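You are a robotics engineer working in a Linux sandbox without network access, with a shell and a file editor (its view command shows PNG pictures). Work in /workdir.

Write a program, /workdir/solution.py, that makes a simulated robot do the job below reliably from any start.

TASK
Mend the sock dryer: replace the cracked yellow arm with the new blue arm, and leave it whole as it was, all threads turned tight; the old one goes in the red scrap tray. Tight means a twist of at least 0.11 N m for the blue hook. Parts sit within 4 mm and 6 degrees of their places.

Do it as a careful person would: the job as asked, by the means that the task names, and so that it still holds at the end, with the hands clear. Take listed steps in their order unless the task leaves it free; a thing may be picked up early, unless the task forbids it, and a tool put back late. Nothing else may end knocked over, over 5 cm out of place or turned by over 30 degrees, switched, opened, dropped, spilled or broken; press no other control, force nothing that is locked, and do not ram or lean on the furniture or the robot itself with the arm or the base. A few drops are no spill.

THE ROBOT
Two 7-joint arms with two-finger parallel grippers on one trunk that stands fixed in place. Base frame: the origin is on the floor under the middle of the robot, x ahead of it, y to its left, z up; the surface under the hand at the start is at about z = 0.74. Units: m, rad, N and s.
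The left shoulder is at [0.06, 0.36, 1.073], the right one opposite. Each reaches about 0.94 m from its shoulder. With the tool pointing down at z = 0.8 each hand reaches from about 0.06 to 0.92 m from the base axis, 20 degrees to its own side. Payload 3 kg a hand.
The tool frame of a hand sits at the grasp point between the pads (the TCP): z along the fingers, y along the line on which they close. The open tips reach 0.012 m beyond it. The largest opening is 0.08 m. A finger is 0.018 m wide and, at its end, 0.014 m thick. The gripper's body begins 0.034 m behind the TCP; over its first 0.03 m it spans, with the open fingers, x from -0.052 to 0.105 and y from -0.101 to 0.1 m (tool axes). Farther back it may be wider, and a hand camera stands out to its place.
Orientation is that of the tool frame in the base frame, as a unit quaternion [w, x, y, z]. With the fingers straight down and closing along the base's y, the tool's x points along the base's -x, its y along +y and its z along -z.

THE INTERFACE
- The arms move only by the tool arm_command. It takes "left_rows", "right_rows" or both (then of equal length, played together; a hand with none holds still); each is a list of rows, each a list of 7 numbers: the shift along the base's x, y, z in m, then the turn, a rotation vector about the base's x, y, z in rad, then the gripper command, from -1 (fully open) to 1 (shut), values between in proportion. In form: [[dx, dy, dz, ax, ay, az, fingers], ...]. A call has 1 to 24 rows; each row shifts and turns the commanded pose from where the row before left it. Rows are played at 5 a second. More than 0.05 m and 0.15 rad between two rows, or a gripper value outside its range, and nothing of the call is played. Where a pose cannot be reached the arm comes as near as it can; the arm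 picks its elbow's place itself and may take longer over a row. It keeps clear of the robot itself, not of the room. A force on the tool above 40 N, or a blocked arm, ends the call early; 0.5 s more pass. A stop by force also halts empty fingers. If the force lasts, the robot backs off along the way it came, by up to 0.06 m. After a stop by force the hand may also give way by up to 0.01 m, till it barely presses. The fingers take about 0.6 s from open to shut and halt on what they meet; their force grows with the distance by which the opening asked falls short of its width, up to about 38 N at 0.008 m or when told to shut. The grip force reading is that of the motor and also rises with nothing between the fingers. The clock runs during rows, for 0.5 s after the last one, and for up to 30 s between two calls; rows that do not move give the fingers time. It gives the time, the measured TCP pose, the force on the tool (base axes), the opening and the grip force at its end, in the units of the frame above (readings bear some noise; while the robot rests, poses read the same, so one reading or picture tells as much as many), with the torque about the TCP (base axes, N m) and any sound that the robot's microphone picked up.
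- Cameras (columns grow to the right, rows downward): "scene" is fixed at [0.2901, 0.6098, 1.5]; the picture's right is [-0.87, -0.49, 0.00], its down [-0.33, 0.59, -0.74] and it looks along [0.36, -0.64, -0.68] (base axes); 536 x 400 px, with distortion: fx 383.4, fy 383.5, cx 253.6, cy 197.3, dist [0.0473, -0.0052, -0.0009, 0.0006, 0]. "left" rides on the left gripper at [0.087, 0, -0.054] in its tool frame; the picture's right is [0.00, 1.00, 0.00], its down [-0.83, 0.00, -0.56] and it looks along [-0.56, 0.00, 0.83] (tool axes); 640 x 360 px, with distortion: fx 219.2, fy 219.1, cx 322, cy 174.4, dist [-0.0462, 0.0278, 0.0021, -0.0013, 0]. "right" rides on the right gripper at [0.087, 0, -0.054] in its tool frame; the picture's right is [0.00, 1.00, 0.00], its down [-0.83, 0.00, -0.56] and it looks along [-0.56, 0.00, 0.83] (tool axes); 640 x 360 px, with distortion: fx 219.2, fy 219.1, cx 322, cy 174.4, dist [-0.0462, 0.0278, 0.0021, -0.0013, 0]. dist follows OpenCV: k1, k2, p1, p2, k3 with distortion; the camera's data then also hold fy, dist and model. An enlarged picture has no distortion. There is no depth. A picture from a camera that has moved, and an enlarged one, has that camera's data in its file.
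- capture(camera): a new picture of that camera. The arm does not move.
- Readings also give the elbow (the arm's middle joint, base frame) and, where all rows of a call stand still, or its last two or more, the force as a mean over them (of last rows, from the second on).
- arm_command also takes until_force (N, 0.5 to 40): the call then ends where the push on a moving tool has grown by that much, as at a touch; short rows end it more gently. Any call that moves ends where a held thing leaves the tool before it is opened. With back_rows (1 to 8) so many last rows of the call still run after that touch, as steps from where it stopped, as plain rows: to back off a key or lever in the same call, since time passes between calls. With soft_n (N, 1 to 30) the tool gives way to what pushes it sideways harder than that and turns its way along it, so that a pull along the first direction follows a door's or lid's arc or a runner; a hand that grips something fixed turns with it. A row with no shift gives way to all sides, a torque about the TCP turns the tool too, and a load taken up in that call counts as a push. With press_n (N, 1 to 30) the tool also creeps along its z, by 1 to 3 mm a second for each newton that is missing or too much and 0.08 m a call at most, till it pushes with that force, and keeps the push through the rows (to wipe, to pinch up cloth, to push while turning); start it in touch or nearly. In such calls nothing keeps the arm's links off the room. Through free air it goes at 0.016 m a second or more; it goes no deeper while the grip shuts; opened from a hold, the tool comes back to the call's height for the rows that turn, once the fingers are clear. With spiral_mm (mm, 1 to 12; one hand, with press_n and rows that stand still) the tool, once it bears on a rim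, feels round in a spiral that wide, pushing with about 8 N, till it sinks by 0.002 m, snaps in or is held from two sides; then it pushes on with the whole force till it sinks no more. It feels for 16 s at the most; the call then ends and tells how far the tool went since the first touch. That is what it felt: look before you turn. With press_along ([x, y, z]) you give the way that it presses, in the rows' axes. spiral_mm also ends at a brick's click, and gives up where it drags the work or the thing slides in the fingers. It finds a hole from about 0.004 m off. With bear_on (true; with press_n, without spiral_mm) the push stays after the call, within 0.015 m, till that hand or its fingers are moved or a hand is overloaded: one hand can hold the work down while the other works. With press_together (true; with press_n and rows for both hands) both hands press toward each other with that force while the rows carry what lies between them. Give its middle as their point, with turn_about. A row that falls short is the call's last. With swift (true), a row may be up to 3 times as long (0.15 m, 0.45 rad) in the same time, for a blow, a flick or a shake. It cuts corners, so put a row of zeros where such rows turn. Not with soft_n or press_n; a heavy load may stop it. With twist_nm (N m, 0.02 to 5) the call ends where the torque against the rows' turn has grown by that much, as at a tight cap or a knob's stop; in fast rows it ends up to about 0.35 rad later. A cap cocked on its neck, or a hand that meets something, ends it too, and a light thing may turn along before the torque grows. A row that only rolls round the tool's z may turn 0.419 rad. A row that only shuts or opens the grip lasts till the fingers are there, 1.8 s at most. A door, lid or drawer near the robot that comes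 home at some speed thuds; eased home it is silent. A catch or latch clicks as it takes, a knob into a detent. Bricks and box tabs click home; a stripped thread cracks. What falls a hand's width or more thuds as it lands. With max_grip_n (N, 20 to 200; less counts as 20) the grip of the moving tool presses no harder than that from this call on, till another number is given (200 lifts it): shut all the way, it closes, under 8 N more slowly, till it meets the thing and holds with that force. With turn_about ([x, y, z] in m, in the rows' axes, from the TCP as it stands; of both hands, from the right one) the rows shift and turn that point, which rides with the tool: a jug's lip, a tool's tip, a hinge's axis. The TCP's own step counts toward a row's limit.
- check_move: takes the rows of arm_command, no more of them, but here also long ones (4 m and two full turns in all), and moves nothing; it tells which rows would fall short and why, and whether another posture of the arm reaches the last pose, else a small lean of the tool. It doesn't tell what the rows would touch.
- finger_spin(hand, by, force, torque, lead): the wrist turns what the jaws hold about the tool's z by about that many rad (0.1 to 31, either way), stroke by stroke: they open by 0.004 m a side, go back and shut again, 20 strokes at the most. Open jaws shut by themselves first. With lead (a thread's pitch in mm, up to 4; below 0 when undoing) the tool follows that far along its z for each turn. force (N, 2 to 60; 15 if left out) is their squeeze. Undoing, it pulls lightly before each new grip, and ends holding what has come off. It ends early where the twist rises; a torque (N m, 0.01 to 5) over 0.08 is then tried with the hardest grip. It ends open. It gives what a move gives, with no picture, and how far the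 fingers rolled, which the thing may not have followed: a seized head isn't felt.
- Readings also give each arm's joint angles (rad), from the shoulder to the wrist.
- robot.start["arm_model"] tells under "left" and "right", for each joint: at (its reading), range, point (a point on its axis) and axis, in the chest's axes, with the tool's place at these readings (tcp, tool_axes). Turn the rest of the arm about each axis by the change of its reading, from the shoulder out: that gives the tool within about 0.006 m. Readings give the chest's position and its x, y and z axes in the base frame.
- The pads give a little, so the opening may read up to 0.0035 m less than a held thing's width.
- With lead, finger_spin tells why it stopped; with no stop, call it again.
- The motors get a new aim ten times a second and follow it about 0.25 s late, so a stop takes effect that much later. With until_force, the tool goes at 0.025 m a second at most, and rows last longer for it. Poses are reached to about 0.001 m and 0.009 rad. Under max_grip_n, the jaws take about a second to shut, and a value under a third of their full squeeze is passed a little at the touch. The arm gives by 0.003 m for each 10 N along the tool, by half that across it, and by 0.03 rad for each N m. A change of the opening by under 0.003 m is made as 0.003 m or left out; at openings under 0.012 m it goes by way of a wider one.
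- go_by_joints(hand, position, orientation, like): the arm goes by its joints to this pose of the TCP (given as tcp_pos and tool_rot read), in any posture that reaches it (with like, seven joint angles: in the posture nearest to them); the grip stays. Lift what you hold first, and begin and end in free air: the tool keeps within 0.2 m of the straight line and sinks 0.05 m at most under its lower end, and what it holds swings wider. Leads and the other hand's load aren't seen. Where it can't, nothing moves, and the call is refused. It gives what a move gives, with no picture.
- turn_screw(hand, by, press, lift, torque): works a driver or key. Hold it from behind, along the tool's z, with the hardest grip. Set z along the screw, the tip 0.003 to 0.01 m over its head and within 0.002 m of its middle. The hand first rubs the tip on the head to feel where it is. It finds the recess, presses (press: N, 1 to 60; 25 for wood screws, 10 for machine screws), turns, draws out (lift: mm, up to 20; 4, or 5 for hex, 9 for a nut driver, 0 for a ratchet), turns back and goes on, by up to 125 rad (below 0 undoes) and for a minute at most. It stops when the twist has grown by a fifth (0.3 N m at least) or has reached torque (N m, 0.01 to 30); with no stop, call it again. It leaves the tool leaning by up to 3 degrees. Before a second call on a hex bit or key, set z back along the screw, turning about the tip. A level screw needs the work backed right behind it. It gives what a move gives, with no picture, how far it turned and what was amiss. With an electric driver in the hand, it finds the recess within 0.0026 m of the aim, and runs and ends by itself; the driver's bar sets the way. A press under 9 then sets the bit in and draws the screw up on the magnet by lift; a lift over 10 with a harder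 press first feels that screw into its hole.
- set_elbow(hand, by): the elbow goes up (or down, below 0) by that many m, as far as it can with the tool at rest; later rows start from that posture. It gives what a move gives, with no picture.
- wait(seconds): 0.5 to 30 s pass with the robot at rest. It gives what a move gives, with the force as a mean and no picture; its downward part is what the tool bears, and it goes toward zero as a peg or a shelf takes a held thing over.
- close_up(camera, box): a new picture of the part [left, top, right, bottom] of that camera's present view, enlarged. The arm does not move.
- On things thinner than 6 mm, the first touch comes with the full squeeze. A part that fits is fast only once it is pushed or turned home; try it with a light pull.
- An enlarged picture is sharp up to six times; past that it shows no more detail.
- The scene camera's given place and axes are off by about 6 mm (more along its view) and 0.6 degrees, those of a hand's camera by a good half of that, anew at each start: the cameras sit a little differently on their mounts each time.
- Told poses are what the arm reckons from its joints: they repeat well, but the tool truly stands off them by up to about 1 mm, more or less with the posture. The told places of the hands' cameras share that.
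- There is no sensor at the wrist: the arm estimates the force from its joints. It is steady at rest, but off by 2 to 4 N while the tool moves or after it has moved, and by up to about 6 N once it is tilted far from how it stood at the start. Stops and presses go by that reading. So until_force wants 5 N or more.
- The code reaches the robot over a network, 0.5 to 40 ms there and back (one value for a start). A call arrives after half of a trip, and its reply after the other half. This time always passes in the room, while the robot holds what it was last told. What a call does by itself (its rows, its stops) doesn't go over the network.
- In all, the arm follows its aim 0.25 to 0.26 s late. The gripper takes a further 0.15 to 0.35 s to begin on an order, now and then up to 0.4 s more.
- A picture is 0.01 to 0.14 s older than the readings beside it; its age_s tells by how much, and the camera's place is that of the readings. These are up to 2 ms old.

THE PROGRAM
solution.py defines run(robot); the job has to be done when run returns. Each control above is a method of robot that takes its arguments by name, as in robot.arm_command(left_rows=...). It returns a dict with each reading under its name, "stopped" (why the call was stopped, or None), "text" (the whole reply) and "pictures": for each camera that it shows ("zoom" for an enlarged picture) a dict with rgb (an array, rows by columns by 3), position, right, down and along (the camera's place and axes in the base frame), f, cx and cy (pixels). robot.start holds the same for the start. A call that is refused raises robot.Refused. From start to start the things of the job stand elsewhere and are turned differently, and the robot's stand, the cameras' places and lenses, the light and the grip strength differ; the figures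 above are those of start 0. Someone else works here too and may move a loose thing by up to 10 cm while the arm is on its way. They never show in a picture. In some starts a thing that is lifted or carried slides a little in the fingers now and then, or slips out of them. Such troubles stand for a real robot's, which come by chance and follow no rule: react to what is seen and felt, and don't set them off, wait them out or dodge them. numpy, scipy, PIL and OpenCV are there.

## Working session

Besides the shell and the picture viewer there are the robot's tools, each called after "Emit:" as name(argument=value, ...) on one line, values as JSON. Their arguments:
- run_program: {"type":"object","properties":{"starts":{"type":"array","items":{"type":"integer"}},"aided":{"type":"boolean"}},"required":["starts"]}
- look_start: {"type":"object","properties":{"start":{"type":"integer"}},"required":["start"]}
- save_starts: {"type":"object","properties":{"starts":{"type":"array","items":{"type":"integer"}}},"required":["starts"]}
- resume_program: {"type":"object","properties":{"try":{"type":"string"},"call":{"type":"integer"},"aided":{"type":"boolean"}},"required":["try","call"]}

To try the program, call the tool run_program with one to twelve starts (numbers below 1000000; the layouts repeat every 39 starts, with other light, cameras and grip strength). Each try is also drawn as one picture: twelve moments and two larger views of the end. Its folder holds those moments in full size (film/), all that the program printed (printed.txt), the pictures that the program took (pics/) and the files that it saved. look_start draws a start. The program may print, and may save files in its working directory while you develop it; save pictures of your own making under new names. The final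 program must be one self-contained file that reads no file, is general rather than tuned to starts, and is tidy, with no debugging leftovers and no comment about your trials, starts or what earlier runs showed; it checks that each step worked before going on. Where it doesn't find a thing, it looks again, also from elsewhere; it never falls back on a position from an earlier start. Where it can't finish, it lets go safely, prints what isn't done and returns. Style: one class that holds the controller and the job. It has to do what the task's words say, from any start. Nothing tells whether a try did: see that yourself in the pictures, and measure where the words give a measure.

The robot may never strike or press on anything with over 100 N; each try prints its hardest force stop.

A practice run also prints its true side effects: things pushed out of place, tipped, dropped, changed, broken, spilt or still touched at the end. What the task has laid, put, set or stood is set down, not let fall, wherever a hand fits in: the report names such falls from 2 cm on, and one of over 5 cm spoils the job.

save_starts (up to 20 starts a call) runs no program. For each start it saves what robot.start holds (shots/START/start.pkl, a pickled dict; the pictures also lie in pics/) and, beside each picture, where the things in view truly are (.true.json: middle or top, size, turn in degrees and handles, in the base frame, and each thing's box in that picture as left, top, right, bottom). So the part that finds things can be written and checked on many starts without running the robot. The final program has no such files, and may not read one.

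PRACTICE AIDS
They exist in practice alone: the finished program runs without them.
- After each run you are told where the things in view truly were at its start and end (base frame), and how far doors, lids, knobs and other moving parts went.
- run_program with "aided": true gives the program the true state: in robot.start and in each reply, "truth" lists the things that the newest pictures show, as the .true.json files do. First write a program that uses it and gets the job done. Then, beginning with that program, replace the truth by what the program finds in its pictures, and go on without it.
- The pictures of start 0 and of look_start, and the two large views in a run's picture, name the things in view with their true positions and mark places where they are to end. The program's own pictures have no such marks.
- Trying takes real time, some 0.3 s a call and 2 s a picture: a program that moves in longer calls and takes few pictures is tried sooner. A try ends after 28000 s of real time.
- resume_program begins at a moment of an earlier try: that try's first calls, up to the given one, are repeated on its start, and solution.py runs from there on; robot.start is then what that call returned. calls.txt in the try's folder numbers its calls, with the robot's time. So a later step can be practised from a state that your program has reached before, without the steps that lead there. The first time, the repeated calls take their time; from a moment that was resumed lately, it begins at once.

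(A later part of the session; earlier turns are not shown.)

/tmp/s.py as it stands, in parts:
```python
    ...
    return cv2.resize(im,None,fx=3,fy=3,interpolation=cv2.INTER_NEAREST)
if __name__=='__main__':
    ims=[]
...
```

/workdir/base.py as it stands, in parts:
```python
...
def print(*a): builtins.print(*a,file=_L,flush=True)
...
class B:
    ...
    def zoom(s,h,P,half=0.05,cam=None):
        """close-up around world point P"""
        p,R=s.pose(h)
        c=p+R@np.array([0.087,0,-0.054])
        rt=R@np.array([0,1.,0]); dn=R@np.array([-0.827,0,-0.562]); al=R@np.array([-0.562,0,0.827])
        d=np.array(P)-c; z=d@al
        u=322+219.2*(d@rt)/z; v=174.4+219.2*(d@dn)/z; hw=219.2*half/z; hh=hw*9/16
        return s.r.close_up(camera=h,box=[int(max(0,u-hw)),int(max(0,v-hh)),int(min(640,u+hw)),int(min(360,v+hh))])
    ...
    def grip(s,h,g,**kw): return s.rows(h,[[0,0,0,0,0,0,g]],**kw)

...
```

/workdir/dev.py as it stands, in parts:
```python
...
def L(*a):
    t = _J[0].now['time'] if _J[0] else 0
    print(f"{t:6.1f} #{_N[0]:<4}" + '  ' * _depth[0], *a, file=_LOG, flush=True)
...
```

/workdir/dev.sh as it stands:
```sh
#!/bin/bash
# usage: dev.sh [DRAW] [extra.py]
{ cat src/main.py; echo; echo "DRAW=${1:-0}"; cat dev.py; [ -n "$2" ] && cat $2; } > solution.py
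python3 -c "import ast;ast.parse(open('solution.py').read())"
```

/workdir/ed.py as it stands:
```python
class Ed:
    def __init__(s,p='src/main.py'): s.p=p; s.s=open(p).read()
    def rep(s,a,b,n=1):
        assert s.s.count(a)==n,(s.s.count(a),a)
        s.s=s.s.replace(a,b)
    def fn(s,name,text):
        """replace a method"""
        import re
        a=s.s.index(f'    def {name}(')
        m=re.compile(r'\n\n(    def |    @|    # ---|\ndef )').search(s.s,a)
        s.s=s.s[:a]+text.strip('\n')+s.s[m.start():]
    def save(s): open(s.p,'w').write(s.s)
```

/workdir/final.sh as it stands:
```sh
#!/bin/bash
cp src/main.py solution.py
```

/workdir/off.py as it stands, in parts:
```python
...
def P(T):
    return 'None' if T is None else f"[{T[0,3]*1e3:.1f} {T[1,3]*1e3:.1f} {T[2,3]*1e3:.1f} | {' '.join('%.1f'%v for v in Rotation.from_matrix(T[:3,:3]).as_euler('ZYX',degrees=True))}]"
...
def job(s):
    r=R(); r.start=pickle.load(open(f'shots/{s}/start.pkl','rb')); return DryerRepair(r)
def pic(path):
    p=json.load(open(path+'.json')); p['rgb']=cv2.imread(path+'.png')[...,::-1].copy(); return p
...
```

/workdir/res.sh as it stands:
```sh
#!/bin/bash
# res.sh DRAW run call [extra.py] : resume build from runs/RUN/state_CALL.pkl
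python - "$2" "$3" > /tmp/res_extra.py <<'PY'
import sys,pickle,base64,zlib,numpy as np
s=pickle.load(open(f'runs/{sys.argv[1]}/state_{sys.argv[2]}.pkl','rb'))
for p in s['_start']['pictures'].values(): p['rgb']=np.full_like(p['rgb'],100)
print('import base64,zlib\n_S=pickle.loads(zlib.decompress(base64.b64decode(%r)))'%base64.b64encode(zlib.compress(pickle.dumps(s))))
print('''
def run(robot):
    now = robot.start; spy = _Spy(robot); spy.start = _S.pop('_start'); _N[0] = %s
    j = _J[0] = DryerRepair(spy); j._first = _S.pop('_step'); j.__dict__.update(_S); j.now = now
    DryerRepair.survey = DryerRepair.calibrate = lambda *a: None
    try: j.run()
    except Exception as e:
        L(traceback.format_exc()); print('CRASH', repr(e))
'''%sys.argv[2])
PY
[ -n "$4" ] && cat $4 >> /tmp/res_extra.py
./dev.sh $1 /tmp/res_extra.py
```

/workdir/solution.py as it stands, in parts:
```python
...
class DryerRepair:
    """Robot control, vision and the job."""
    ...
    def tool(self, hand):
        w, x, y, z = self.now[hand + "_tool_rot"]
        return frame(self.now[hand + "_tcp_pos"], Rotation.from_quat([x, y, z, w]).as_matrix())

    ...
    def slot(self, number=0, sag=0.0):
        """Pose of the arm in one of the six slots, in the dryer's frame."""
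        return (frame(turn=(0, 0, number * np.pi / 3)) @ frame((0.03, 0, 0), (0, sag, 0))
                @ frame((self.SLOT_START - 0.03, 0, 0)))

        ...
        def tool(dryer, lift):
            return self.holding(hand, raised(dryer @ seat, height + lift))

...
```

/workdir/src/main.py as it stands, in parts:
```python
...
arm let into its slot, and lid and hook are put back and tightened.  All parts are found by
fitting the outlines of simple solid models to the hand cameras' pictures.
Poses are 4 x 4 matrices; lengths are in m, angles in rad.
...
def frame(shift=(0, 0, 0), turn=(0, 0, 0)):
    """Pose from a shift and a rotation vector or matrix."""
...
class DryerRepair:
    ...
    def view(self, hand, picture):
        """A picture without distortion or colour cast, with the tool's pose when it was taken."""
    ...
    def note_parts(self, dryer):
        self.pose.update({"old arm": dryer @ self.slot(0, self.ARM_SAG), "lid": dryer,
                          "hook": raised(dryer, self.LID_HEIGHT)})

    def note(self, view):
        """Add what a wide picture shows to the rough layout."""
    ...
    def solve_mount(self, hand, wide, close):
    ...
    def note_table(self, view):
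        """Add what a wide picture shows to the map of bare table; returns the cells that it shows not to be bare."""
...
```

View /workdir/m.png

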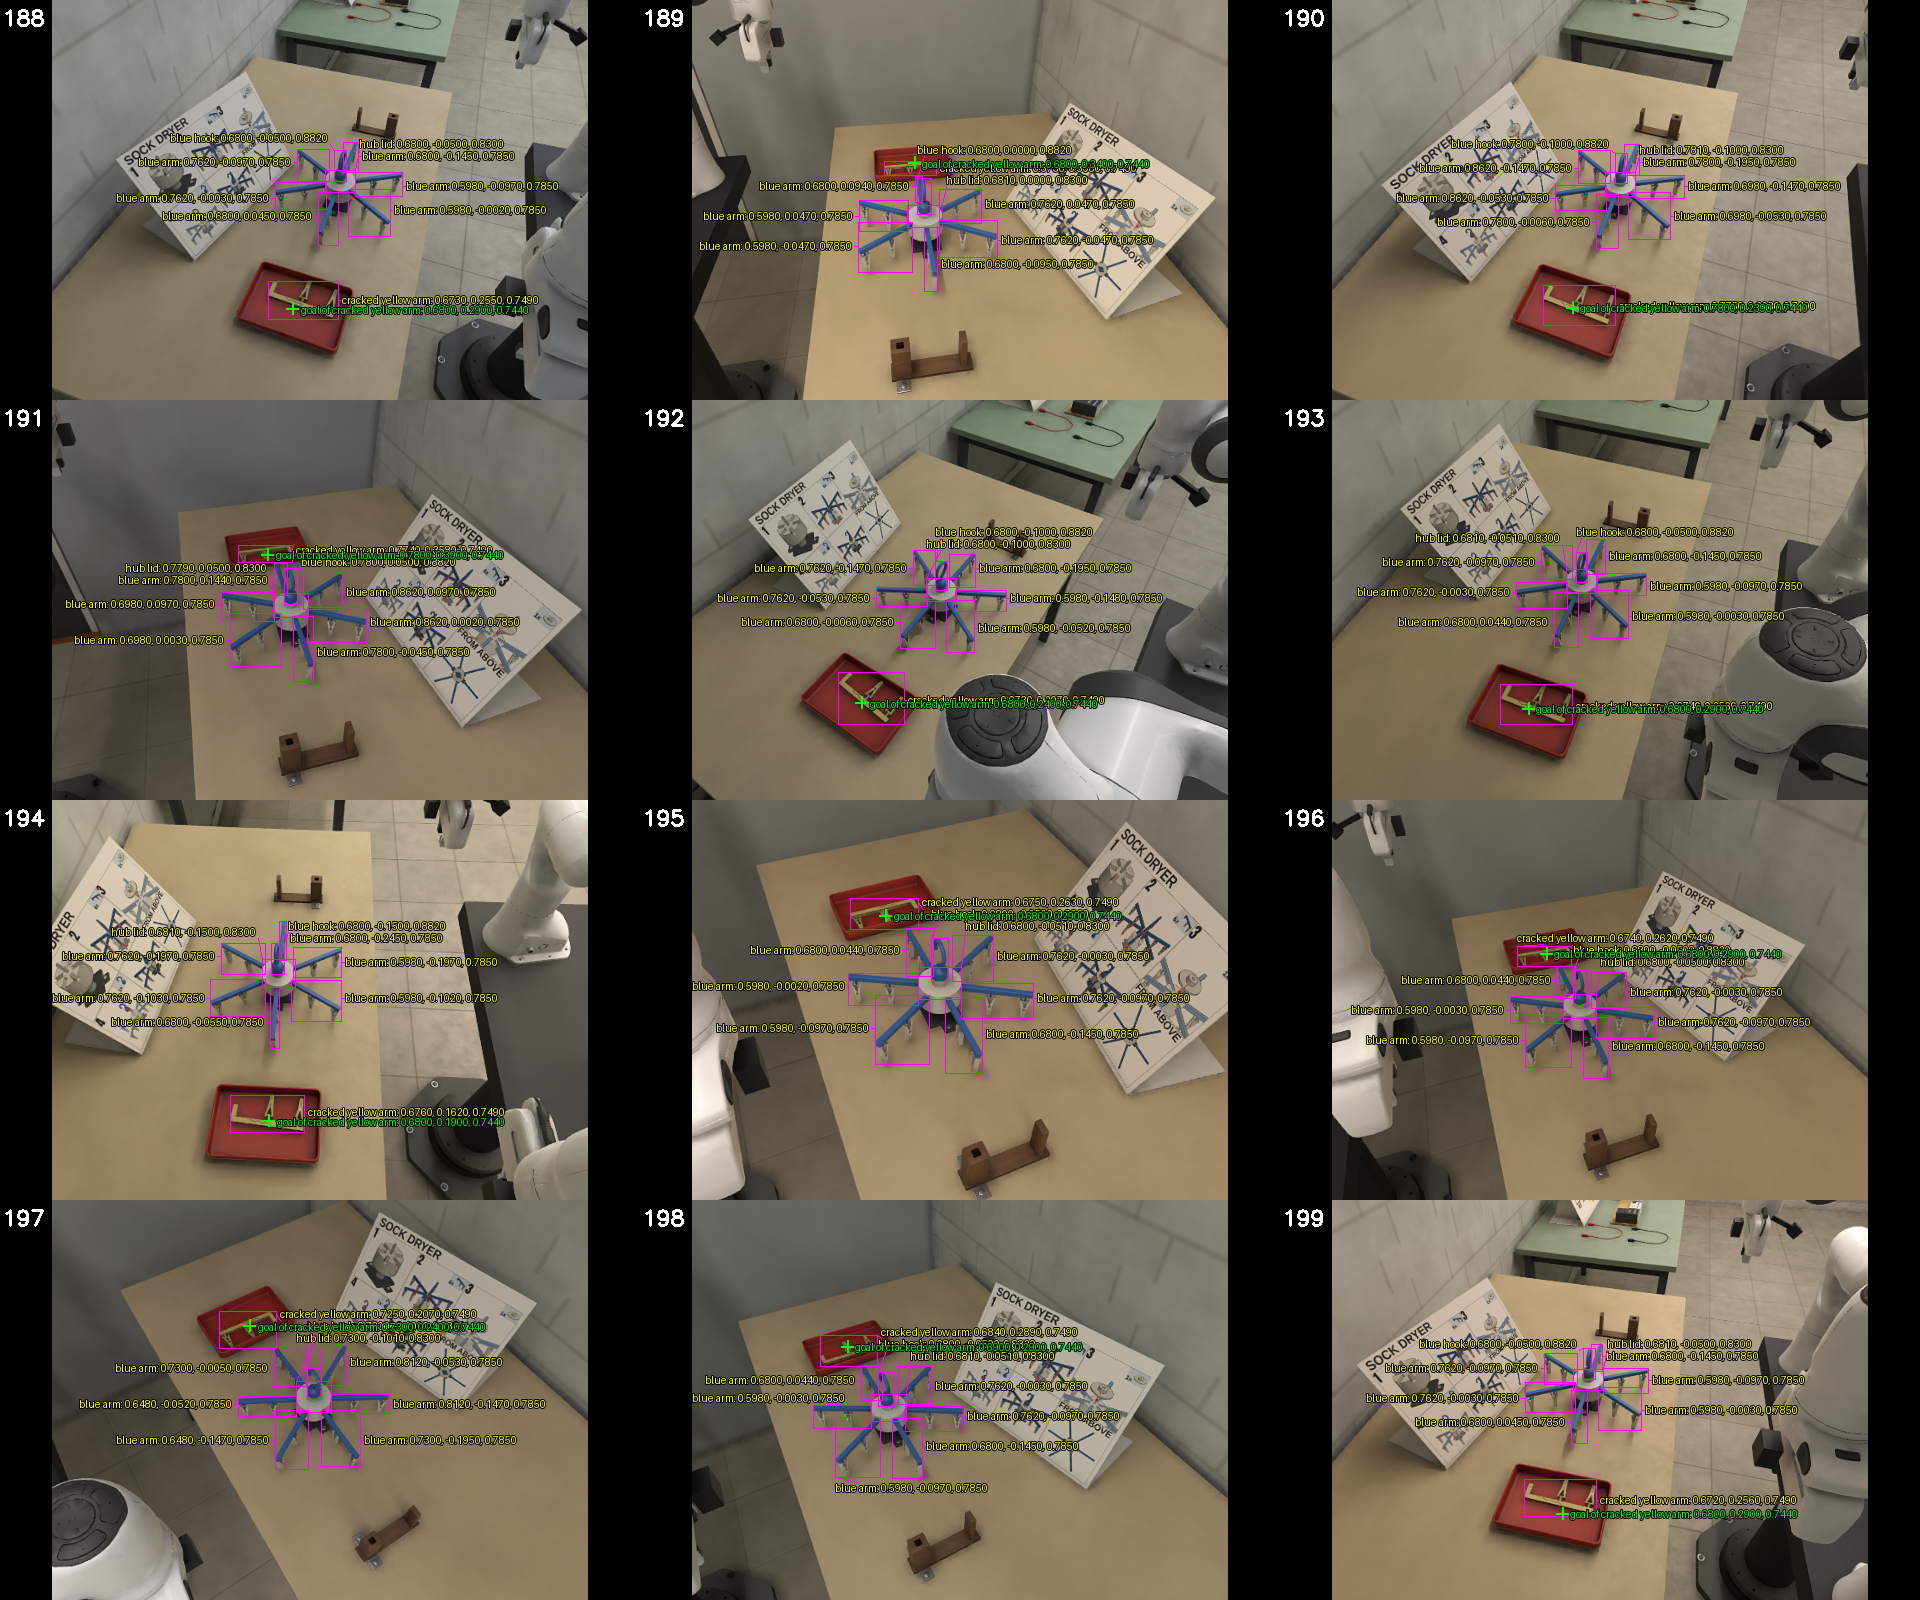

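View /workdir/runs/090_start198/film.png

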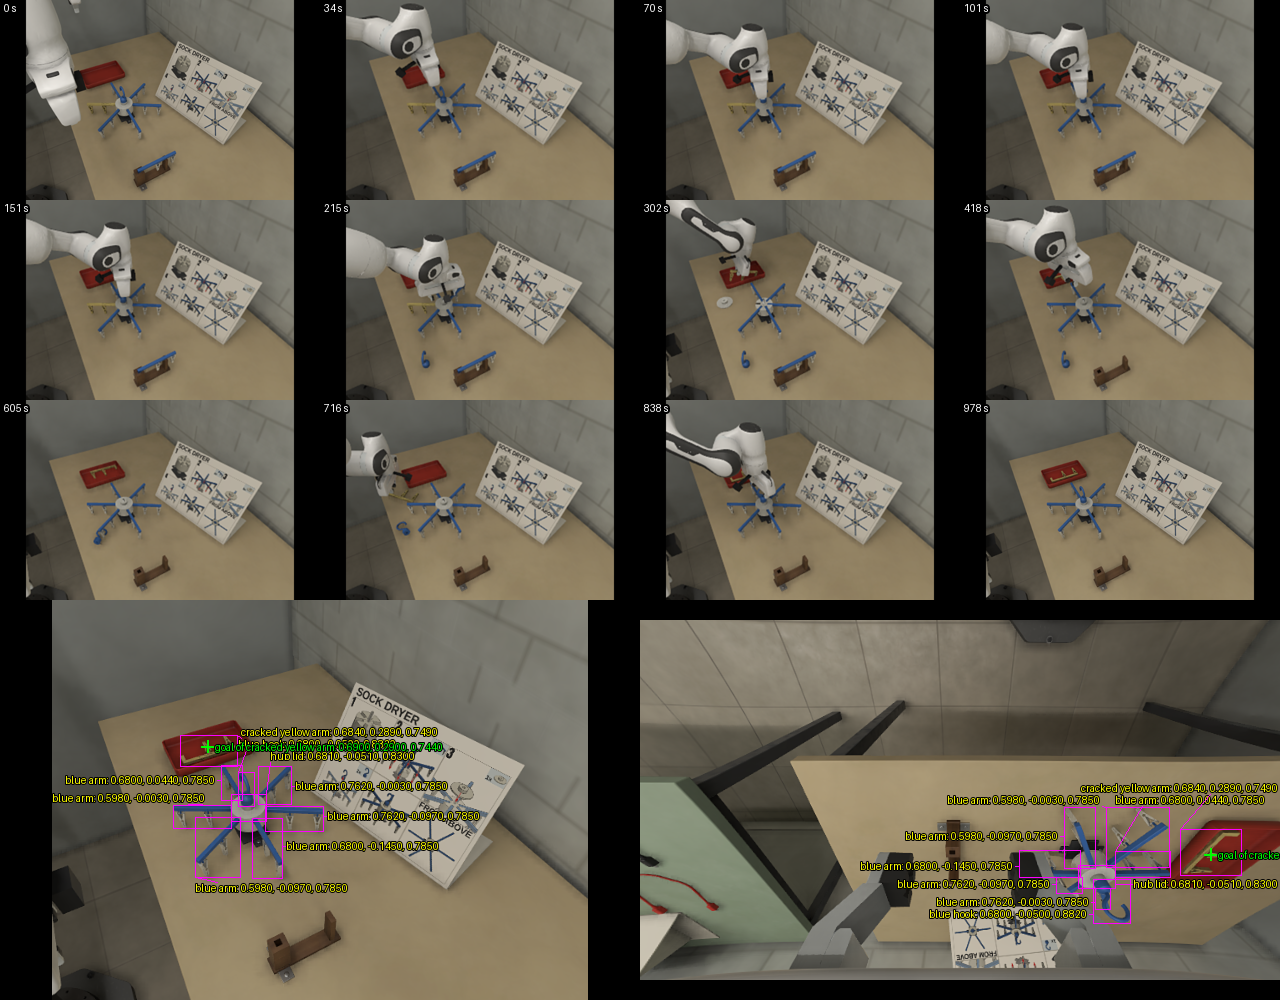

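View /workdir/runs/090_start191/film.png

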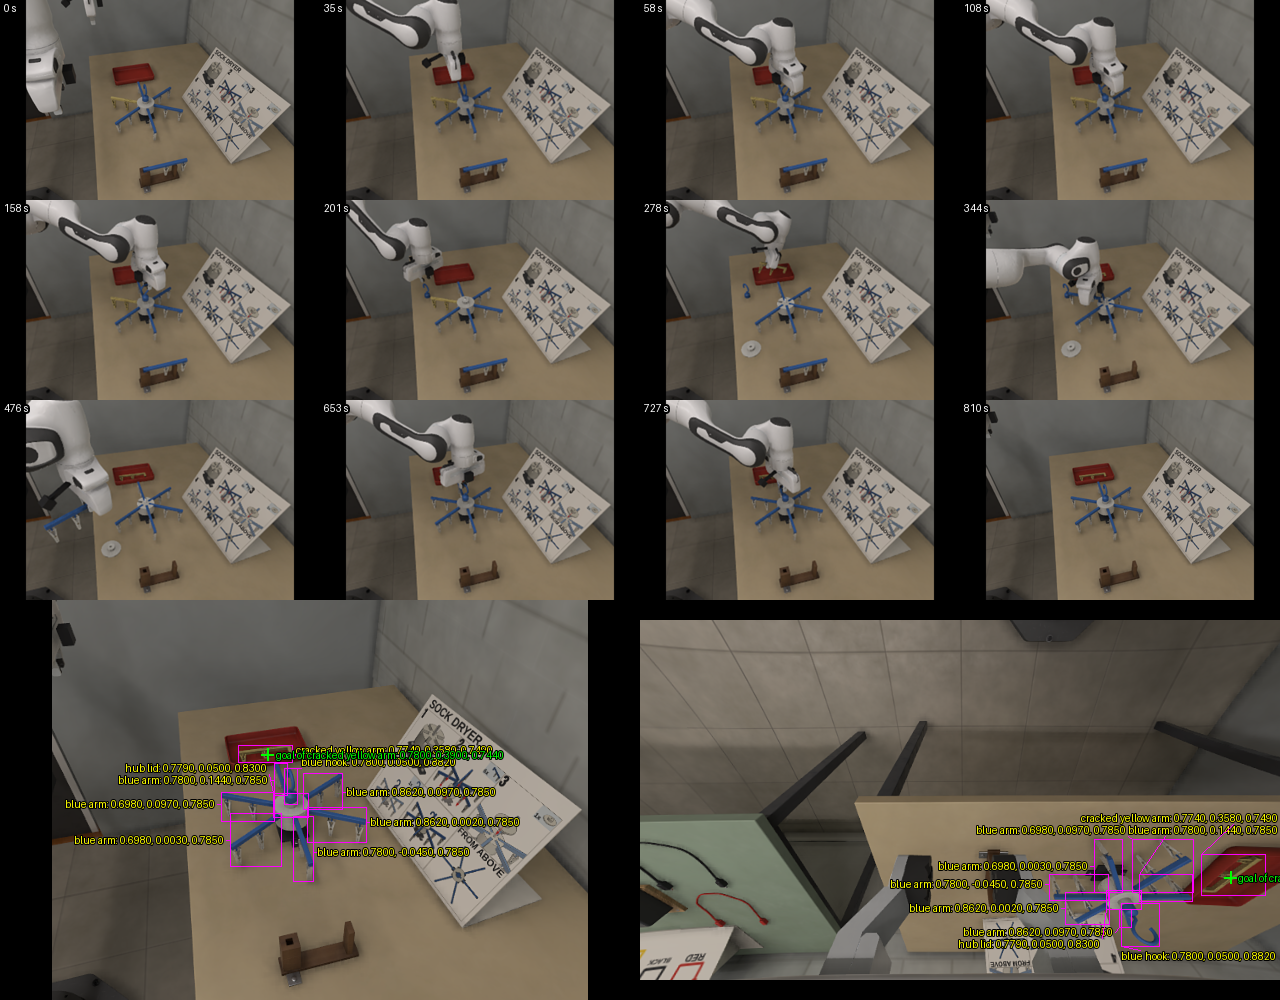

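```bash
cd /workdir && awk '$2>335 && $2<530 {printf "%s:%s:%s ", $1,$2,substr($4,1,3)}' runs/090_start191/calls.txt; echo; ls runs/090_start191/pics | grep png | sed -n 38,100p | tr '\n' ' '; ls shots | tr '\n' ' ' | cut -c1-300
```

```text
214:335.3:arm 215:335.3:clo 216:340.7:arm 217:341.4:arm 218:342.4:arm 219:344.1:arm 220:345.0:arm 221:346.2:arm 222:347.2:arm 223:348.4:arm 224:349.4:arm 225:350.6:arm 226:351.6:arm 227:352.8:arm 228:353.7:arm 229:355.0:arm 230:355.9:arm 231:357.1:arm 232:358.1:arm 233:359.3:arm 234:360.2:arm 235:361.5:arm 236:362.4:arm 237:363.6:arm 238:366.0:arm 239:366.9:arm 240:366.9:clo 241:367.7:arm 242:367.7:clo 243:368.5:arm 244:371.4:arm 245:371.5:clo 246:376.8:arm 247:377.6:arm 248:378.5:arm 249:380.2:arm 250:381.1:arm 251:382.4:arm 252:383.3:arm 253:384.5:arm 254:385.4:arm 255:386.7:arm 256:387.6:arm 257:388.9:arm 258:389.8:arm 259:391.0:arm 260:391.9:arm 261:393.1:arm 262:394.1:arm 263:395.5:arm 264:396.4:arm 265:397.8:arm 266:398.7:arm 267:400.1:arm 268:402.6:arm 269:408.0:arm 270:410.3:arm 271:411.1:arm 272:411.1:cap 273:415.6:arm 274:416.4:arm 275:416.4:clo 276:416.4:cap 277:417.8:arm 278:418.7:arm 279:421.8:arm 280:427.3:arm 281:428.4:arm 282:429.5:arm 283:429.6:clo 284:430.3:arm 285:430.4:clo 286:431.1:arm 287:431.8:arm 288:432.6:arm 289:433.3:arm 290:434.0:arm 291:434.8:arm 292:437.7:arm 293:437.7:clo 294:443.1:arm 295:443.8:arm 296:444.7:arm 297:446.4:arm 298:447.3:arm 299:448.5:arm 300:449.4:arm 301:450.6:arm 302:451.5:arm 303:452.7:arm 304:453.6:arm 305:454.8:arm 306:455.8:arm 307:457.0:arm 308:458.1:arm 309:459.3:arm 310:460.2:arm 311:461.4:arm 312:462.3:arm 313:463.6:arm 314:464.5:arm 315:465.9:arm 316:468.4:arm 317:473.9:arm 318:476.0:arm 319:476.7:arm 320:476.7:cap 321:481.1:arm 322:481.9:arm 323:481.9:clo 324:481.9:cap 325:483.3:arm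 326:484.1:arm 327:487.2:arm 328:488.7:arm 329:493.4:arm 330:495.6:arm 331:497.1:arm 332:499.2:arm 333:499.3:cap 334:501.1:arm 335:504.3:go_ 336:506.2:arm 337:506.2:clo 338:507.0:arm 339:507.7:arm 340:508.4:arm 341:509.2:arm 342:509.9:arm 343:510.6:arm 344:513.1:arm 345:514.7:arm 346:516.0:arm 347:517.8:arm 348:517.8:clo 349:517.8:clo 350:523.3:arm 351:524.6:arm 352:525.3:arm 353:525.4:clo 354:527.9:go_ 355:527.9:clo 356:528.0:clo 357:529.3:arm 
228_zoom.png 240_zoom.png 242_zoom.png 250_zoom.png 277_zoom.png 279_zoom.png 282_zoom.png 311_right.png 314_zoom.png 315_right.png 323_zoom.png 325_zoom.png 333_zoom.png 362_right.png 365_zoom.png 366_right.png 375_right.png 380_zoom.png 391_zoom.png 392_zoom.png 396_zoom.png 399_zoom.png 400_zoom.png 403_zoom.png 419_zoom.png 421_zoom.png 429_zoom.png 438_left.png 439_zoom.png 441_left.png 445_zoom.png 455_zoom.png 457_zoom.png 469_left.png 470_zoom.png 472_left.png 475_zoom.png 476_zoom.png 480_zoom.png 494_zoom.png 495_zoom.png 497_zoom.png 589_left.png 591_zoom.png 592_zoom.png 593_zoom.png 0 1 10 1000 1001 1002 1003 1004 1005 1006 1007 1008 1009 1010 1011 1012 1013 1014 1015 1016 1017 1018 1019 1020 1021 1022 1023 1024 1025 1026 1027 1028 1029 1030 1031 1032 1033 1034 1035 1036 1037 1038 1039 11 12 13 138 14 148 15 152 16 17 177 18 19 2 20 21 22 23 24 25 26 27 28 29 3 30 31 32 33 34 3
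```

Emit:
save_starts(starts=[191])

```text
shots/191: start.pkl, pics/000_scene.true.json, pics/000_right.true.json, pics/000_left.true.json
```

```bash
cd /workdir && cat > /tmp/o191.py <<'E'
import sys; sys.path.insert(0,'/tmp')
from s import *
j=job(191); D='runs/090_start191/pics/'
for h in ('right','left'): j.note(j.view(h,j.robot.start['pictures'][h]))
fs=[f[:-4] for f in sorted(glob.glob(D+'*.png'))[3:]]
k=next(i for i,f in enumerate(fs) if 'zoom' in f)-1
for f in fs[:k]: j.note(j.view(f.split('_')[-1],pic(f)))
fs=fs[k:k+12]
for part in (fs[:6],fs[6:]):
    h=part[0].split('_')[-1]
    ops=(0.08,0.055,0.035)
    wide=[dict(j.view(h,pic(n)),opening=o) for n,o in zip(part[0::2],ops)]
    close=[dict(j.view(h,pic(n)),opening=o) for n,o in zip(part[1::2],ops)]
    print(j.solve_mount(h,wide,close),P(j.dryer[h])); j.note_parts(j.dryer[h])
    for v in wide+[j.view(h,j.robot.start['pictures'][h])]: j.note_table(v)
if __name__=='__main__':
  ims=[]
  for n in ('311_right','314_zoom','315_right','362_right','365_zoom','366_right','375_right','250_zoom','333_zoom'):
    v=j.view('right',pic(D+n)); print(n,P(v['tool']@j.DOWN)); im=cv2.resize(cv2.imread(D+n+'.png'),(640,360)); cv2.putText(im,n,(2,25),0,.7,(255,255,255),2); ims.append(im)
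  cv2.imwrite('m.png',np.vstack([np.hstack(ims[i:i+3]) for i in range(0,9,3)]))
E
./py /tmp/o191.py
```

```text
True [779.8 49.2 820.6 | 150.0 0.0 0.0]
True [780.1 49.2 821.6 | 150.0 -0.0 -0.0]
311_right [568.9 -186.1 1070.9 | 29.5 0.3 -0.0]
314_zoom [661.1 -190.9 851.1 | 60.2 22.9 0.3]
315_right [661.1 -190.9 851.1 | 60.2 22.9 0.3]
362_right [568.5 -186.4 1069.8 | 30.1 -0.1 0.2]
365_zoom [661.4 -190.9 850.9 | 60.3 22.8 -0.0]
366_right [661.4 -190.9 850.9 | 60.3 22.8 -0.0]
375_right [566.6 -212.6 990.3 | 16.4 0.2 -0.0]
250_zoom [718.8 84.7 847.2 | -29.5 -1.1 -0.0]
333_zoom [719.3 85.1 846.3 | -30.0 -1.1 -0.3]
```

View /workdir/m.png

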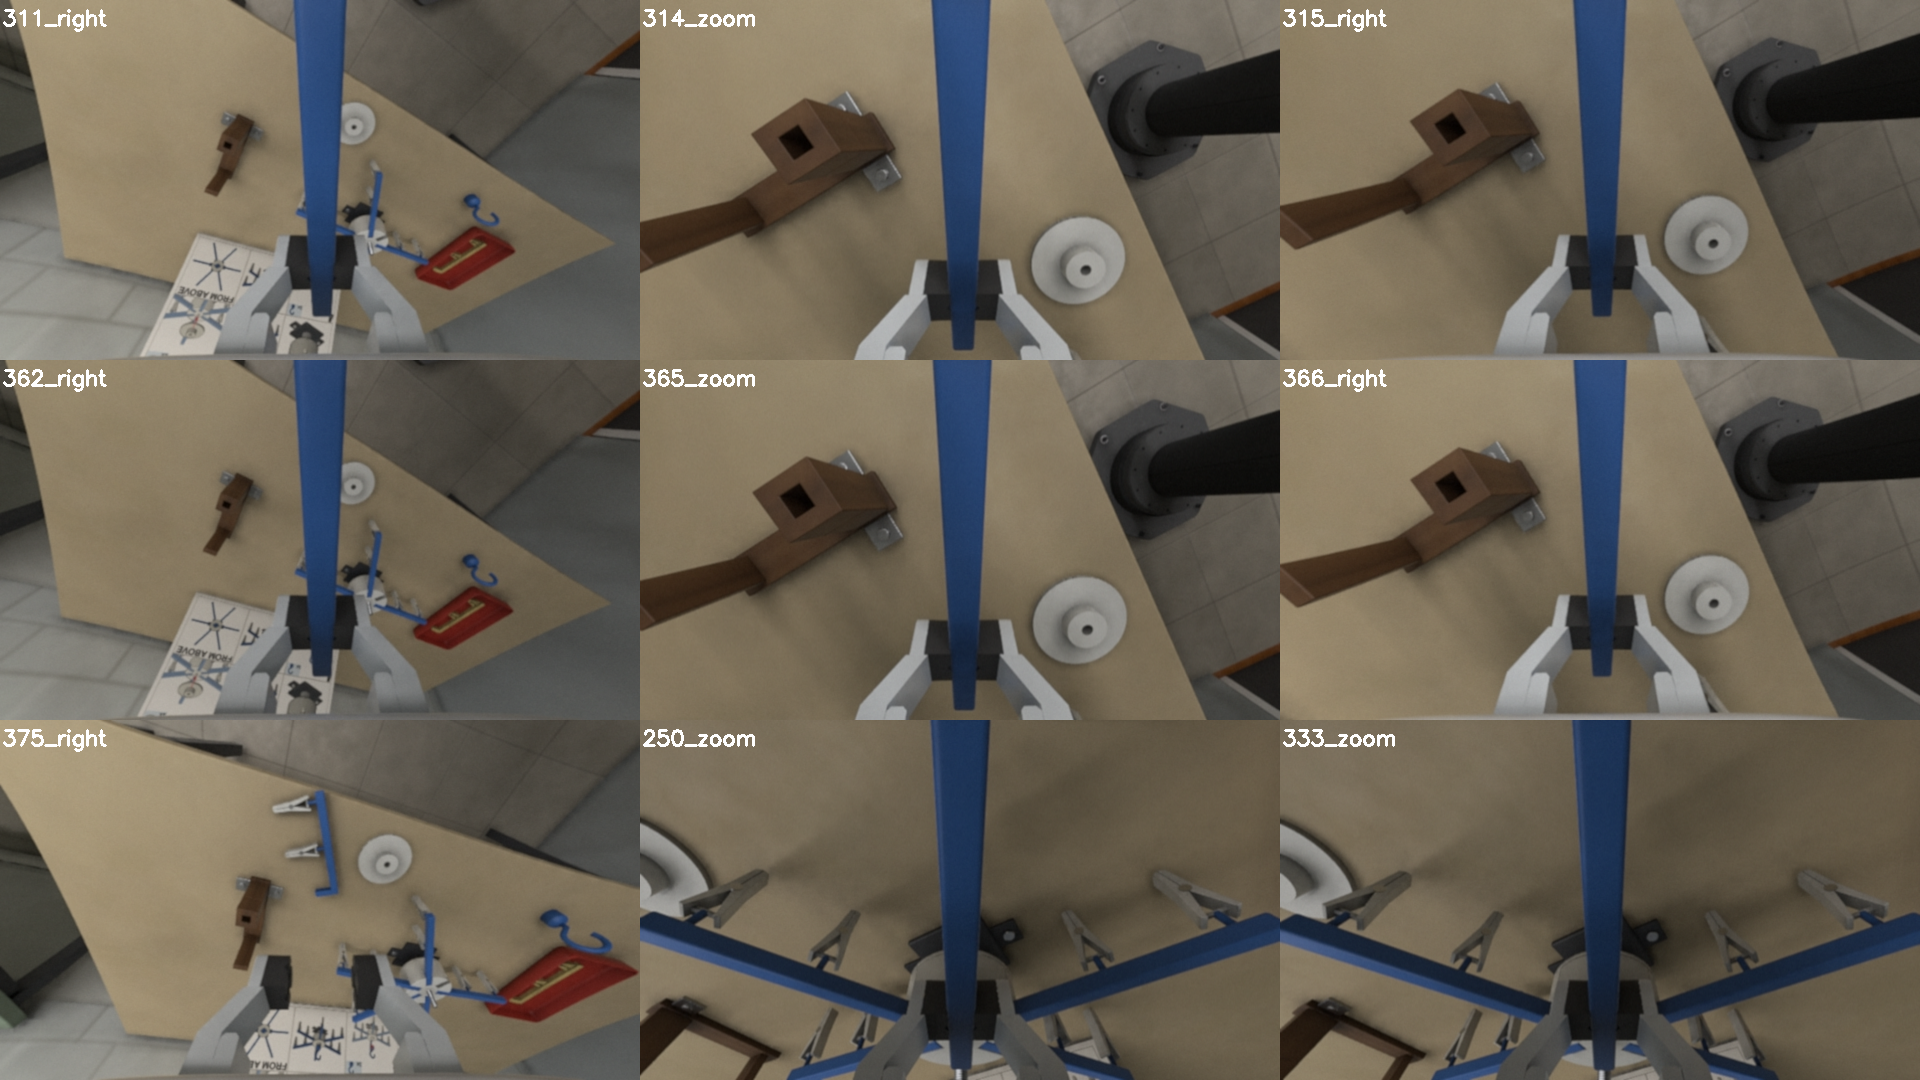

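```bash
cd /workdir && cat > /tmp/x.py <<'E'
_go = DryerRepair.go
def _go2(self, hand, goal, step=0.04, **o):
    r = _go(self, hand, goal, step, **o)
    if hand in self.held and self.held[hand][0] == 'new arm' and 'until_force' in o:
        A = inv(self.dryer[hand] @ self.slot())
        L('GO', P(A @ self.tool(hand) @ self.held[hand][1]), 'F', (A[:3, :3] @ self.now[hand + '_contact_force']).round(1), 'M', (A[:3, :3] @ self.now[hand + '_moment']).round(2), 'stop', bool(r))
    return r
DryerRepair.go = _go2
def _end(self, name): raise LookupError('end of test')
DryerRepair.fit_lid = _end
E
./dev.sh 0 /tmp/x.py
```

```text
(no output)
```

Emit:
run_program(starts=[191], aided=true)

```text
start 191: the program ran to its end; ended at 358 s after 230 calls; force stops 0; side effects: none; picture: runs/092_start191/film.png
truly, at the start (base frame, m): blue arm middle [0.78, -0.045, 0.785], turned -90.0 degrees; blue arm middle [0.862, 0.003, 0.785], turned -30.0 degrees; blue arm middle [0.862, 0.097, 0.785], turned 30.0 degrees; blue arm middle [0.78, 0.144, 0.785], turned 90.0 degrees; blue arm middle [0.773, -0.28, 0.797], turned 0.0 degrees; blue arm middle [0.698, 0.003, 0.785], turned -150.0 degrees; hub lid middle [0.78, 0.05, 0.83], turned -90.0 degrees; blue hook middle [0.78, 0.05, 0.882], turned -90.0 degrees; cracked yellow arm middle [0.698, 0.097, 0.785], turned 150.0 degrees; scrap tray top [0.78, 0.39, 0.744], turned -90.0 degrees; red scrap tray middle [0.78, 0.39, 0.755], turned -90.0 degrees
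truly, at the end (base frame, m): blue arm middle [0.78, -0.045, 0.784], turned -90.0 degrees; blue arm middle [0.862, 0.003, 0.784], turned -30.0 degrees; blue arm middle [0.862, 0.097, 0.784], turned 30.0 degrees; blue arm middle [0.78, 0.144, 0.784], turned 90.0 degrees; blue arm middle [0.698, 0.097, 0.785], turned 150.0 degrees; blue arm middle [0.698, 0.003, 0.784], turned -150.0 degrees; hub lid middle [0.597, -0.105, 0.749], turned -89.0 degrees; blue hook middle [0.61, 0.241, 0.783], turned -60.0 degrees; cracked yellow arm middle [0.775, 0.362, 0.749], turned 178.0 degrees; scrap tray top [0.78, 0.389, 0.744], turned -90.0 degrees
Giving up: end of test. Not done: put the lid back, screw the hook tight.
```

```bash
cd /workdir && ./final.sh; awk '/locate\(.*new arm/{f=1} f' runs/091_start191/log.txt | grep -v STOP | cut -c1-190 | head -110
```

```text
awk: fatal: cannot open file `runs/091_start191/log.txt' for reading: No such file or directory
```

```bash
cd /workdir && awk '/locate\(.*new arm/{f=1} f' runs/092_start191/log.txt | grep -v STOP | cut -c1-190 | head -60; cat > /tmp/o191b.py <<'E'
import sys; sys.path.insert(0,'/tmp')
from o191 import *
A=inv(j.dryer['right']@j.slot())
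ims=[]
for n in ('240_zoom','242_zoom','250_zoom','277_zoom','279_zoom','282_zoom','323_zoom','325_zoom','333_zoom','419_zoom','421_zoom','429_zoom'):
    h='right' if int(n[:3])<400 else 'left'
    v=j.view(h,pic(D+n)); print(n,P(A@v['tool']@j.DOWN))
for f in sorted(glob.glob('runs/092_start191/pics/*zoom.png'))[-5:]:
    v=j.view('right',pic(f[:-4])); print(f[-12:],P(A@v['tool']@j.DOWN))
E
./py /tmp/o191b.py
```

```text
 291.2 #187  > locate(right, new arm)
 297.3 #190    < glance() = ([690.6 -281.0 831.7 | -0.1 -0.0 -0.1], 0.8333) 
 297.3 #190  < is_fitted() = False 
 297.3 #190  > fit_arm(new arm)
 297.3 #190    > fetch(new arm, f, left)
 297.3 #190      < choose_grip() = (right, ([52.0 0.0 -7.0 | -0.0 0.0 180.0], 0.0100)) 
 297.3 #190      > pick_up(right, new arm, ([52.0 0.0 -7.0 | -0.0 0.0 180.0], 0.0100))
 305.0 #194        < examine() = ([695.3 -280.1 831.7 | 0.1 -0.0 -0.1], 0.9650) 
 308.1 #198        < settle(right, [747.3 -280.0 854.7 | 0.1 -0.0 179.9]) = None tcp [747.3 -279.7 854.5 | -179.8 -0.1 0.2] F[0.2, -0.8, 0.1] M[-0.06, 0.15, 0.11] op 0.032
 310.7 #199        < feel(right, [747.3 -280.1 824.7 | 0.1 -0.0 179.9]) = 0.0004 tcp [747.3 -280.5 824.7 | 179.7 -0.1 0.2] F[-1.3, 0.5, 2.5] M[-0.1, -0.12, 0.23] op 0.032
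 313.7 #201        closed 0.0099
 317.0 #202      GO [-106.9 327.1 56.2 | -150.4 -0.0 -0.3] F [ 0.2  0.2 -0.4] M [ 0.19  0.09 -0.06] stop False
 317.0 #202      < feel(right, [747.1 -280.6 869.7 | -0.3 -0.3 179.7], 15) = 0.0008 tcp [747.3 -279.9 869.9 | 179.7 0.3 0.3] F[-0.3, -0.1, -0.4] M[-0.21, 0.02, -0.06] op 0.0099
 317.0 #202    < fetch = right 
 317.0 #202    > find_socket(right)
 317.0 #202      > line_up(right, [19.0 0.0 0.0 | 0.0 0.0 0.0], 0.0440)
 325.7 #206           TRUTH blue arm [0.697, 0.098, 0.848] 150.0 0
 325.7 #206        < examine() = ([763.9 59.1 880.4 | 149.9 -0.4 0.2], 0.9739) 
 325.7 #206        grip change(tool frame) [0.0 -0.3 2.1 | 0.0 0.6 -0.0] now [763.9 59.1 880.4 | 149.9 -0.4 0.2]
 326.4 #208           TRUTH blue arm [0.697, 0.099, 0.844] 150.0 1
 326.4 #208        < measure_dryer() = [780.4 49.2 820.6 | 150.1 0.0 0.0] 
 330.9 #214        < settle(right, [719.1 84.7 859.7 | 150.1 0.3 -180.0], [-0.0518 -0.0003 -0.0046]) = None tcp [719.5 85.0 859.1 | -29.8 -0.2 -0.4] F[0.1, -0.8, 1.4] M[-0.22, 0.02, 0.07] op
 333.6 #215      GO [3.4 0.0 30.5 | 0.2 -0.2 -0.0] F [-1.  -0.3  0.1] M [ 0.23 -0.1   0.11] stop False
 333.6 #215      < feel(right, [719.5 85.0 845.8 | 150.2 0.2 -179.6], 5, 0.0015) = 0.0012 tcp [718.5 84.9 846.4 | -29.8 -0.1 0.0] F[1.0, -0.2, 0.1] M[-0.15, 0.2, 0.11] op 0.0099
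 333.6 #216         TRUTH blue arm [0.696, 0.098, 0.819] 150.0 1
 333.6 #216      < examine() = ([763.4 59.1 851.3 | 150.2 -0.2 -0.0], 0.9823) 
 333.6 #216      grip change(tool frame) [0.0 0.2 -0.2 | 0.0 -0.0 0.0] now [763.4 59.1 851.3 | 150.2 -0.2 -0.0]
 336.1 #217      GO [1.4 -0.7 30.5 | 0.1 -0.2 -0.0] F [ 0.1  0.  -0.3] M [ 0.21 -0.16  0.02] stop True
 336.1 #217    > work_in(right)
 340.4 #219      GO [1.7 -0.5 -2.4 | 0.1 -0.2 -0.0] F [-0.3 -0.4  1. ] M [0.16 0.04 0.14] stop False
 341.1 #220      GO [1.7 -0.5 -2.3 | 0.0 0.0 -0.1] F [0.2 0.2 3. ] M [0.19 0.1  0.09] stop False
 341.1 #220      < feel(right, [720.1 84.4 812.8 | 150.2 0.1 180.0], 8) = 0.0005 tcp [720.2 84.4 813.3 | -29.9 -0.3 0.1] F[-0.3, -0.1, 3.0] M[-0.21, 0.01, 0.09] op 0.0099
 344.1 #222    < let_go(right) = None tcp [720.0 84.3 862.6 | -29.9 -0.3 0.1] F[0.2, -1.4, -1.0] M[-0.03, 0.1, -0.05] op 0.026
 344.1 #222  > locate(left, new arm)
 353.1 #226       TRUTH blue arm [0.698, 0.097, 0.785] 150.0 1
 353.1 #226    < glance() = ([766.5 56.8 818.4 | 149.8 0.0 -0.2], 0.9474) 
 353.1 #227  < examine() = ([767.7 56.6 820.0 | 149.8 1.4 -0.3], 0.9389) 
 353.1 #227  < is_fitted() = True 
 353.1 #227  > locate(left, lid)
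 354.6 #229    < glance() = ([596.9 -106.8 739.6 | 149.7 -0.2 -0.1], 1.0000) 
 354.6 #229  < is_fitted() = False 
 354.6 #229  > withdraw()
 357.6 #230  cpu 6.233737019
True [779.8 49.2 820.6 | 150.0 0.0 0.0]
True [780.1 49.2 821.6 | 150.0 -0.0 -0.0]
240_zoom [55.2 -0.0 55.8 | 179.7 -0.4 -0.2]
242_zoom [55.2 0.1 52.1 | -179.4 -1.1 -0.0]
250_zoom [54.6 -0.2 26.6 | -179.5 -1.1 -0.0]
277_zoom [55.5 -0.6 58.7 | -179.9 -1.1 0.1]
279_zoom [55.2 0.3 53.2 | -179.9 -1.1 0.1]
282_zoom [53.4 -0.1 26.9 | -179.9 -0.6 -0.0]
323_zoom [54.8 -0.1 59.5 | -180.0 -0.9 0.2]
325_zoom [56.0 0.3 52.7 | -180.0 -0.9 0.2]
333_zoom [54.4 -0.7 25.7 | -180.0 -1.1 -0.3]
419_zoom [54.9 -0.3 56.7 | -180.0 -0.3 -0.1]
421_zoom [54.4 0.4 49.9 | -179.5 0.7 0.1]
429_zoom [55.2 0.2 24.1 | -180.0 0.7 0.1]
227_zoom.png [-149.8 305.2 59.9 | 30.3 0.1 -0.1]
241_zoom.png [54.8 -0.9 55.6 | 179.9 0.1 -0.1]
243_zoom.png [54.8 -1.1 51.8 | 180.0 -0.3 0.5]
251_zoom.png [55.1 -0.4 26.3 | -179.7 -0.1 0.1]
263_zoom.png [128.7 6.1 170.5 | -172.3 0.2 0.1]
```

```bash
cd /workdir && cat > solution.py <<'E'
import numpy as np
from scipy.spatial.transform import Rotation
def run(robot):
    a=np.radians(150); A=np.array([[np.cos(a),np.sin(a),0],[-np.sin(a),np.cos(a),0],[0,0,1]]); o=np.array([.7801,.0492,.8206])
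    def show(tag,r,pic=False):
        t=''
        if pic:
            c=robot.capture(camera='right')
            for x in c['truth']:
                if 'arm' in str(x.get('name')) and 'blue' in str(x.get('name')):
                    m=A@(np.array(x['middle'])-o)
                    if abs(m[1])<.02 and m[0]>0: t=(m*1e3).round(1),{k:v for k,v in x.items() if 'turn' in k or 'tilt' in k or 'lean' in k}
            robot.close_up(camera='scene',box=[200,170,280,230])
        print(tag,((A@(np.array(r['right_tcp_pos'])-o))*1e3-(16,0,0)).round(1),(A@r['right_contact_force']).round(1),(A@r['right_moment']).round(2),r['right_gripper_force'],bool(r.get('stopped')),t)
    show('start',robot.start,True)
    d=list(-0.00046*A[0])
    r=robot.arm_command(right_rows=[d+[0,0,0,1.]]*24,until_force=5); show('slid',r,True)
    for k in range(6):
        r=robot.arm_command(right_rows=[[-v for v in d]+[0,0,0,1.]]*3); show('back',r,k==5)
E
```

```text
(no output)
```

Emit:
resume_program(try="090_start191", call=215, aided=true)

```text
start 191: the program crashed; ended at 335 s after 1 calls; force stops 0; side effects: dryer arm is still touched; picture: runs/093_start191/film.png
truly, at the start (base frame, m): blue arm middle [0.78, -0.045, 0.785], turned -90.0 degrees; blue arm middle [0.862, 0.003, 0.785], turned -30.0 degrees; blue arm middle [0.862, 0.097, 0.785], turned 30.0 degrees; blue arm middle [0.78, 0.144, 0.785], turned 90.0 degrees; blue arm middle [0.773, -0.28, 0.797], turned 0.0 degrees; blue arm middle [0.698, 0.003, 0.785], turned -150.0 degrees; hub lid middle [0.78, 0.05, 0.83], turned -90.0 degrees; blue hook middle [0.78, 0.05, 0.882], turned -90.0 degrees; cracked yellow arm middle [0.698, 0.097, 0.785], turned 150.0 degrees; scrap tray top [0.78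, 0.39, 0.744], turned -90.0 degrees; red scrap tray middle [0.78, 0.39, 0.755], turned -90.0 degrees
truly, at the end (base frame, m): blue arm middle [0.78, -0.045, 0.784], turned -90.0 degrees; blue arm middle [0.862, 0.003, 0.784], turned -30.0 degrees; blue arm middle [0.862, 0.097, 0.784], turned 30.0 degrees; blue arm middle [0.78, 0.144, 0.784], turned 90.0 degrees; blue arm middle [0.682, 0.106, 0.817], turned 150.0 degrees; blue arm middle [0.698, 0.003, 0.784], turned -150.0 degrees; hub lid middle [0.596, -0.105, 0.749], turned -86.0 degrees; blue hook middle [0.613, 0.236, 0.783], turned -60.0 degrees; cracked yellow arm middle [0.774, 0.358, 0.749], turned 178.0 degrees; scrap tray top [0.78, 0.39, 0.744], turned -90.0 degrees; red scrap tray middle [0.78, 0.39, 0.755], turned -90.0 degrees; leaflet middle [1.11, -0.073, 0.873], turned -84.0 degrees
Traceback (most recent call last):
  File "solution.py", line 15, in run
    show('start',robot.start,True)
    ~~~~^^^^^^^^^^^^^^^^^^^^^^^^^^
  File "solution.py", line 11, in show
    m=A@(np.array(x['middle'])-o)
                  ~^^^^^^^^^^
KeyError: 'middle'
```

```bash
cd /workdir && cp solution.py /tmp/diag.py; ./final.sh
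```

```text
(no output)
```

```bash
cd /workdir && python - <<'E'
from ed import Ed
e=Ed()
e.rep("frame(-(out + 0.008) * outward)","frame(-(out + 0.022) * outward)")
e.save()
E
cat >> /tmp/x.py <<'E'
_pu = DryerRepair.pick_up; _once = [True]
def _pu2(self, hand, name, grip):
    if name != 'new arm' or not _once[0]: return _pu(self, hand, name, grip)
    _once[0] = False
    _pu(self, hand, name, (frame((OFF, 0, 0)) @ grip[0], grip[1]))
    self.held[hand] = (name, inv(grip[0]))
DryerRepair.pick_up = _pu2
E
ls runs/092_start191; { echo "OFF=-0.016"; cat /tmp/x.py; } > /tmp/x1.py; ./res.sh 0 092_start191 187 /tmp/x1.py
```

```text
calls.txt
film
film.png
log.txt
pics
printed.txt
solution.py
state_129.pkl
state_155.pkl
state_187.pkl
state_227.pkl
state_26.pkl
```

Emit:
resume_program(try="092_start191", call=187, aided=true)

```text
start 191: the program ran to its end; ended at 420 s after 85 calls; force stops 0; side effects: none; picture: runs/094_start191/film.png
truly, at the start (base frame, m): blue arm middle [0.78, -0.045, 0.785], turned -90.0 degrees; blue arm middle [0.862, 0.003, 0.785], turned -30.0 degrees; blue arm middle [0.862, 0.097, 0.785], turned 30.0 degrees; blue arm middle [0.78, 0.144, 0.785], turned 90.0 degrees; blue arm middle [0.773, -0.28, 0.797], turned 0.0 degrees; blue arm middle [0.698, 0.003, 0.785], turned -150.0 degrees; hub lid middle [0.78, 0.05, 0.83], turned -90.0 degrees; blue hook middle [0.78, 0.05, 0.882], turned -90.0 degrees; cracked yellow arm middle [0.698, 0.097, 0.785], turned 150.0 degrees; scrap tray top [0.78, 0.39, 0.744], turned -90.0 degrees; red scrap tray middle [0.78, 0.39, 0.755], turned -90.0 degrees
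truly, at the end (base frame, m): blue arm middle [0.78, -0.045, 0.784], turned -90.0 degrees; blue arm middle [0.862, 0.003, 0.784], turned -30.0 degrees; blue arm middle [0.862, 0.097, 0.784], turned 30.0 degrees; blue arm middle [0.78, 0.144, 0.784], turned 90.0 degrees; blue arm middle [0.698, 0.097, 0.785], turned 150.0 degrees; blue arm middle [0.698, 0.003, 0.784], turned -150.0 degrees; hub lid middle [0.597, -0.105, 0.749], turned -89.0 degrees; blue hook middle [0.61, 0.241, 0.783], turned -60.0 degrees; cracked yellow arm middle [0.775, 0.362, 0.749], turned 178.0 degrees; scrap tray top [0.78, 0.389, 0.744], turned -90.0 degrees
Trouble: the new arm did not go into its seat.
Giving up: end of test. Not done: put the lid back, screw the hook tight.
```

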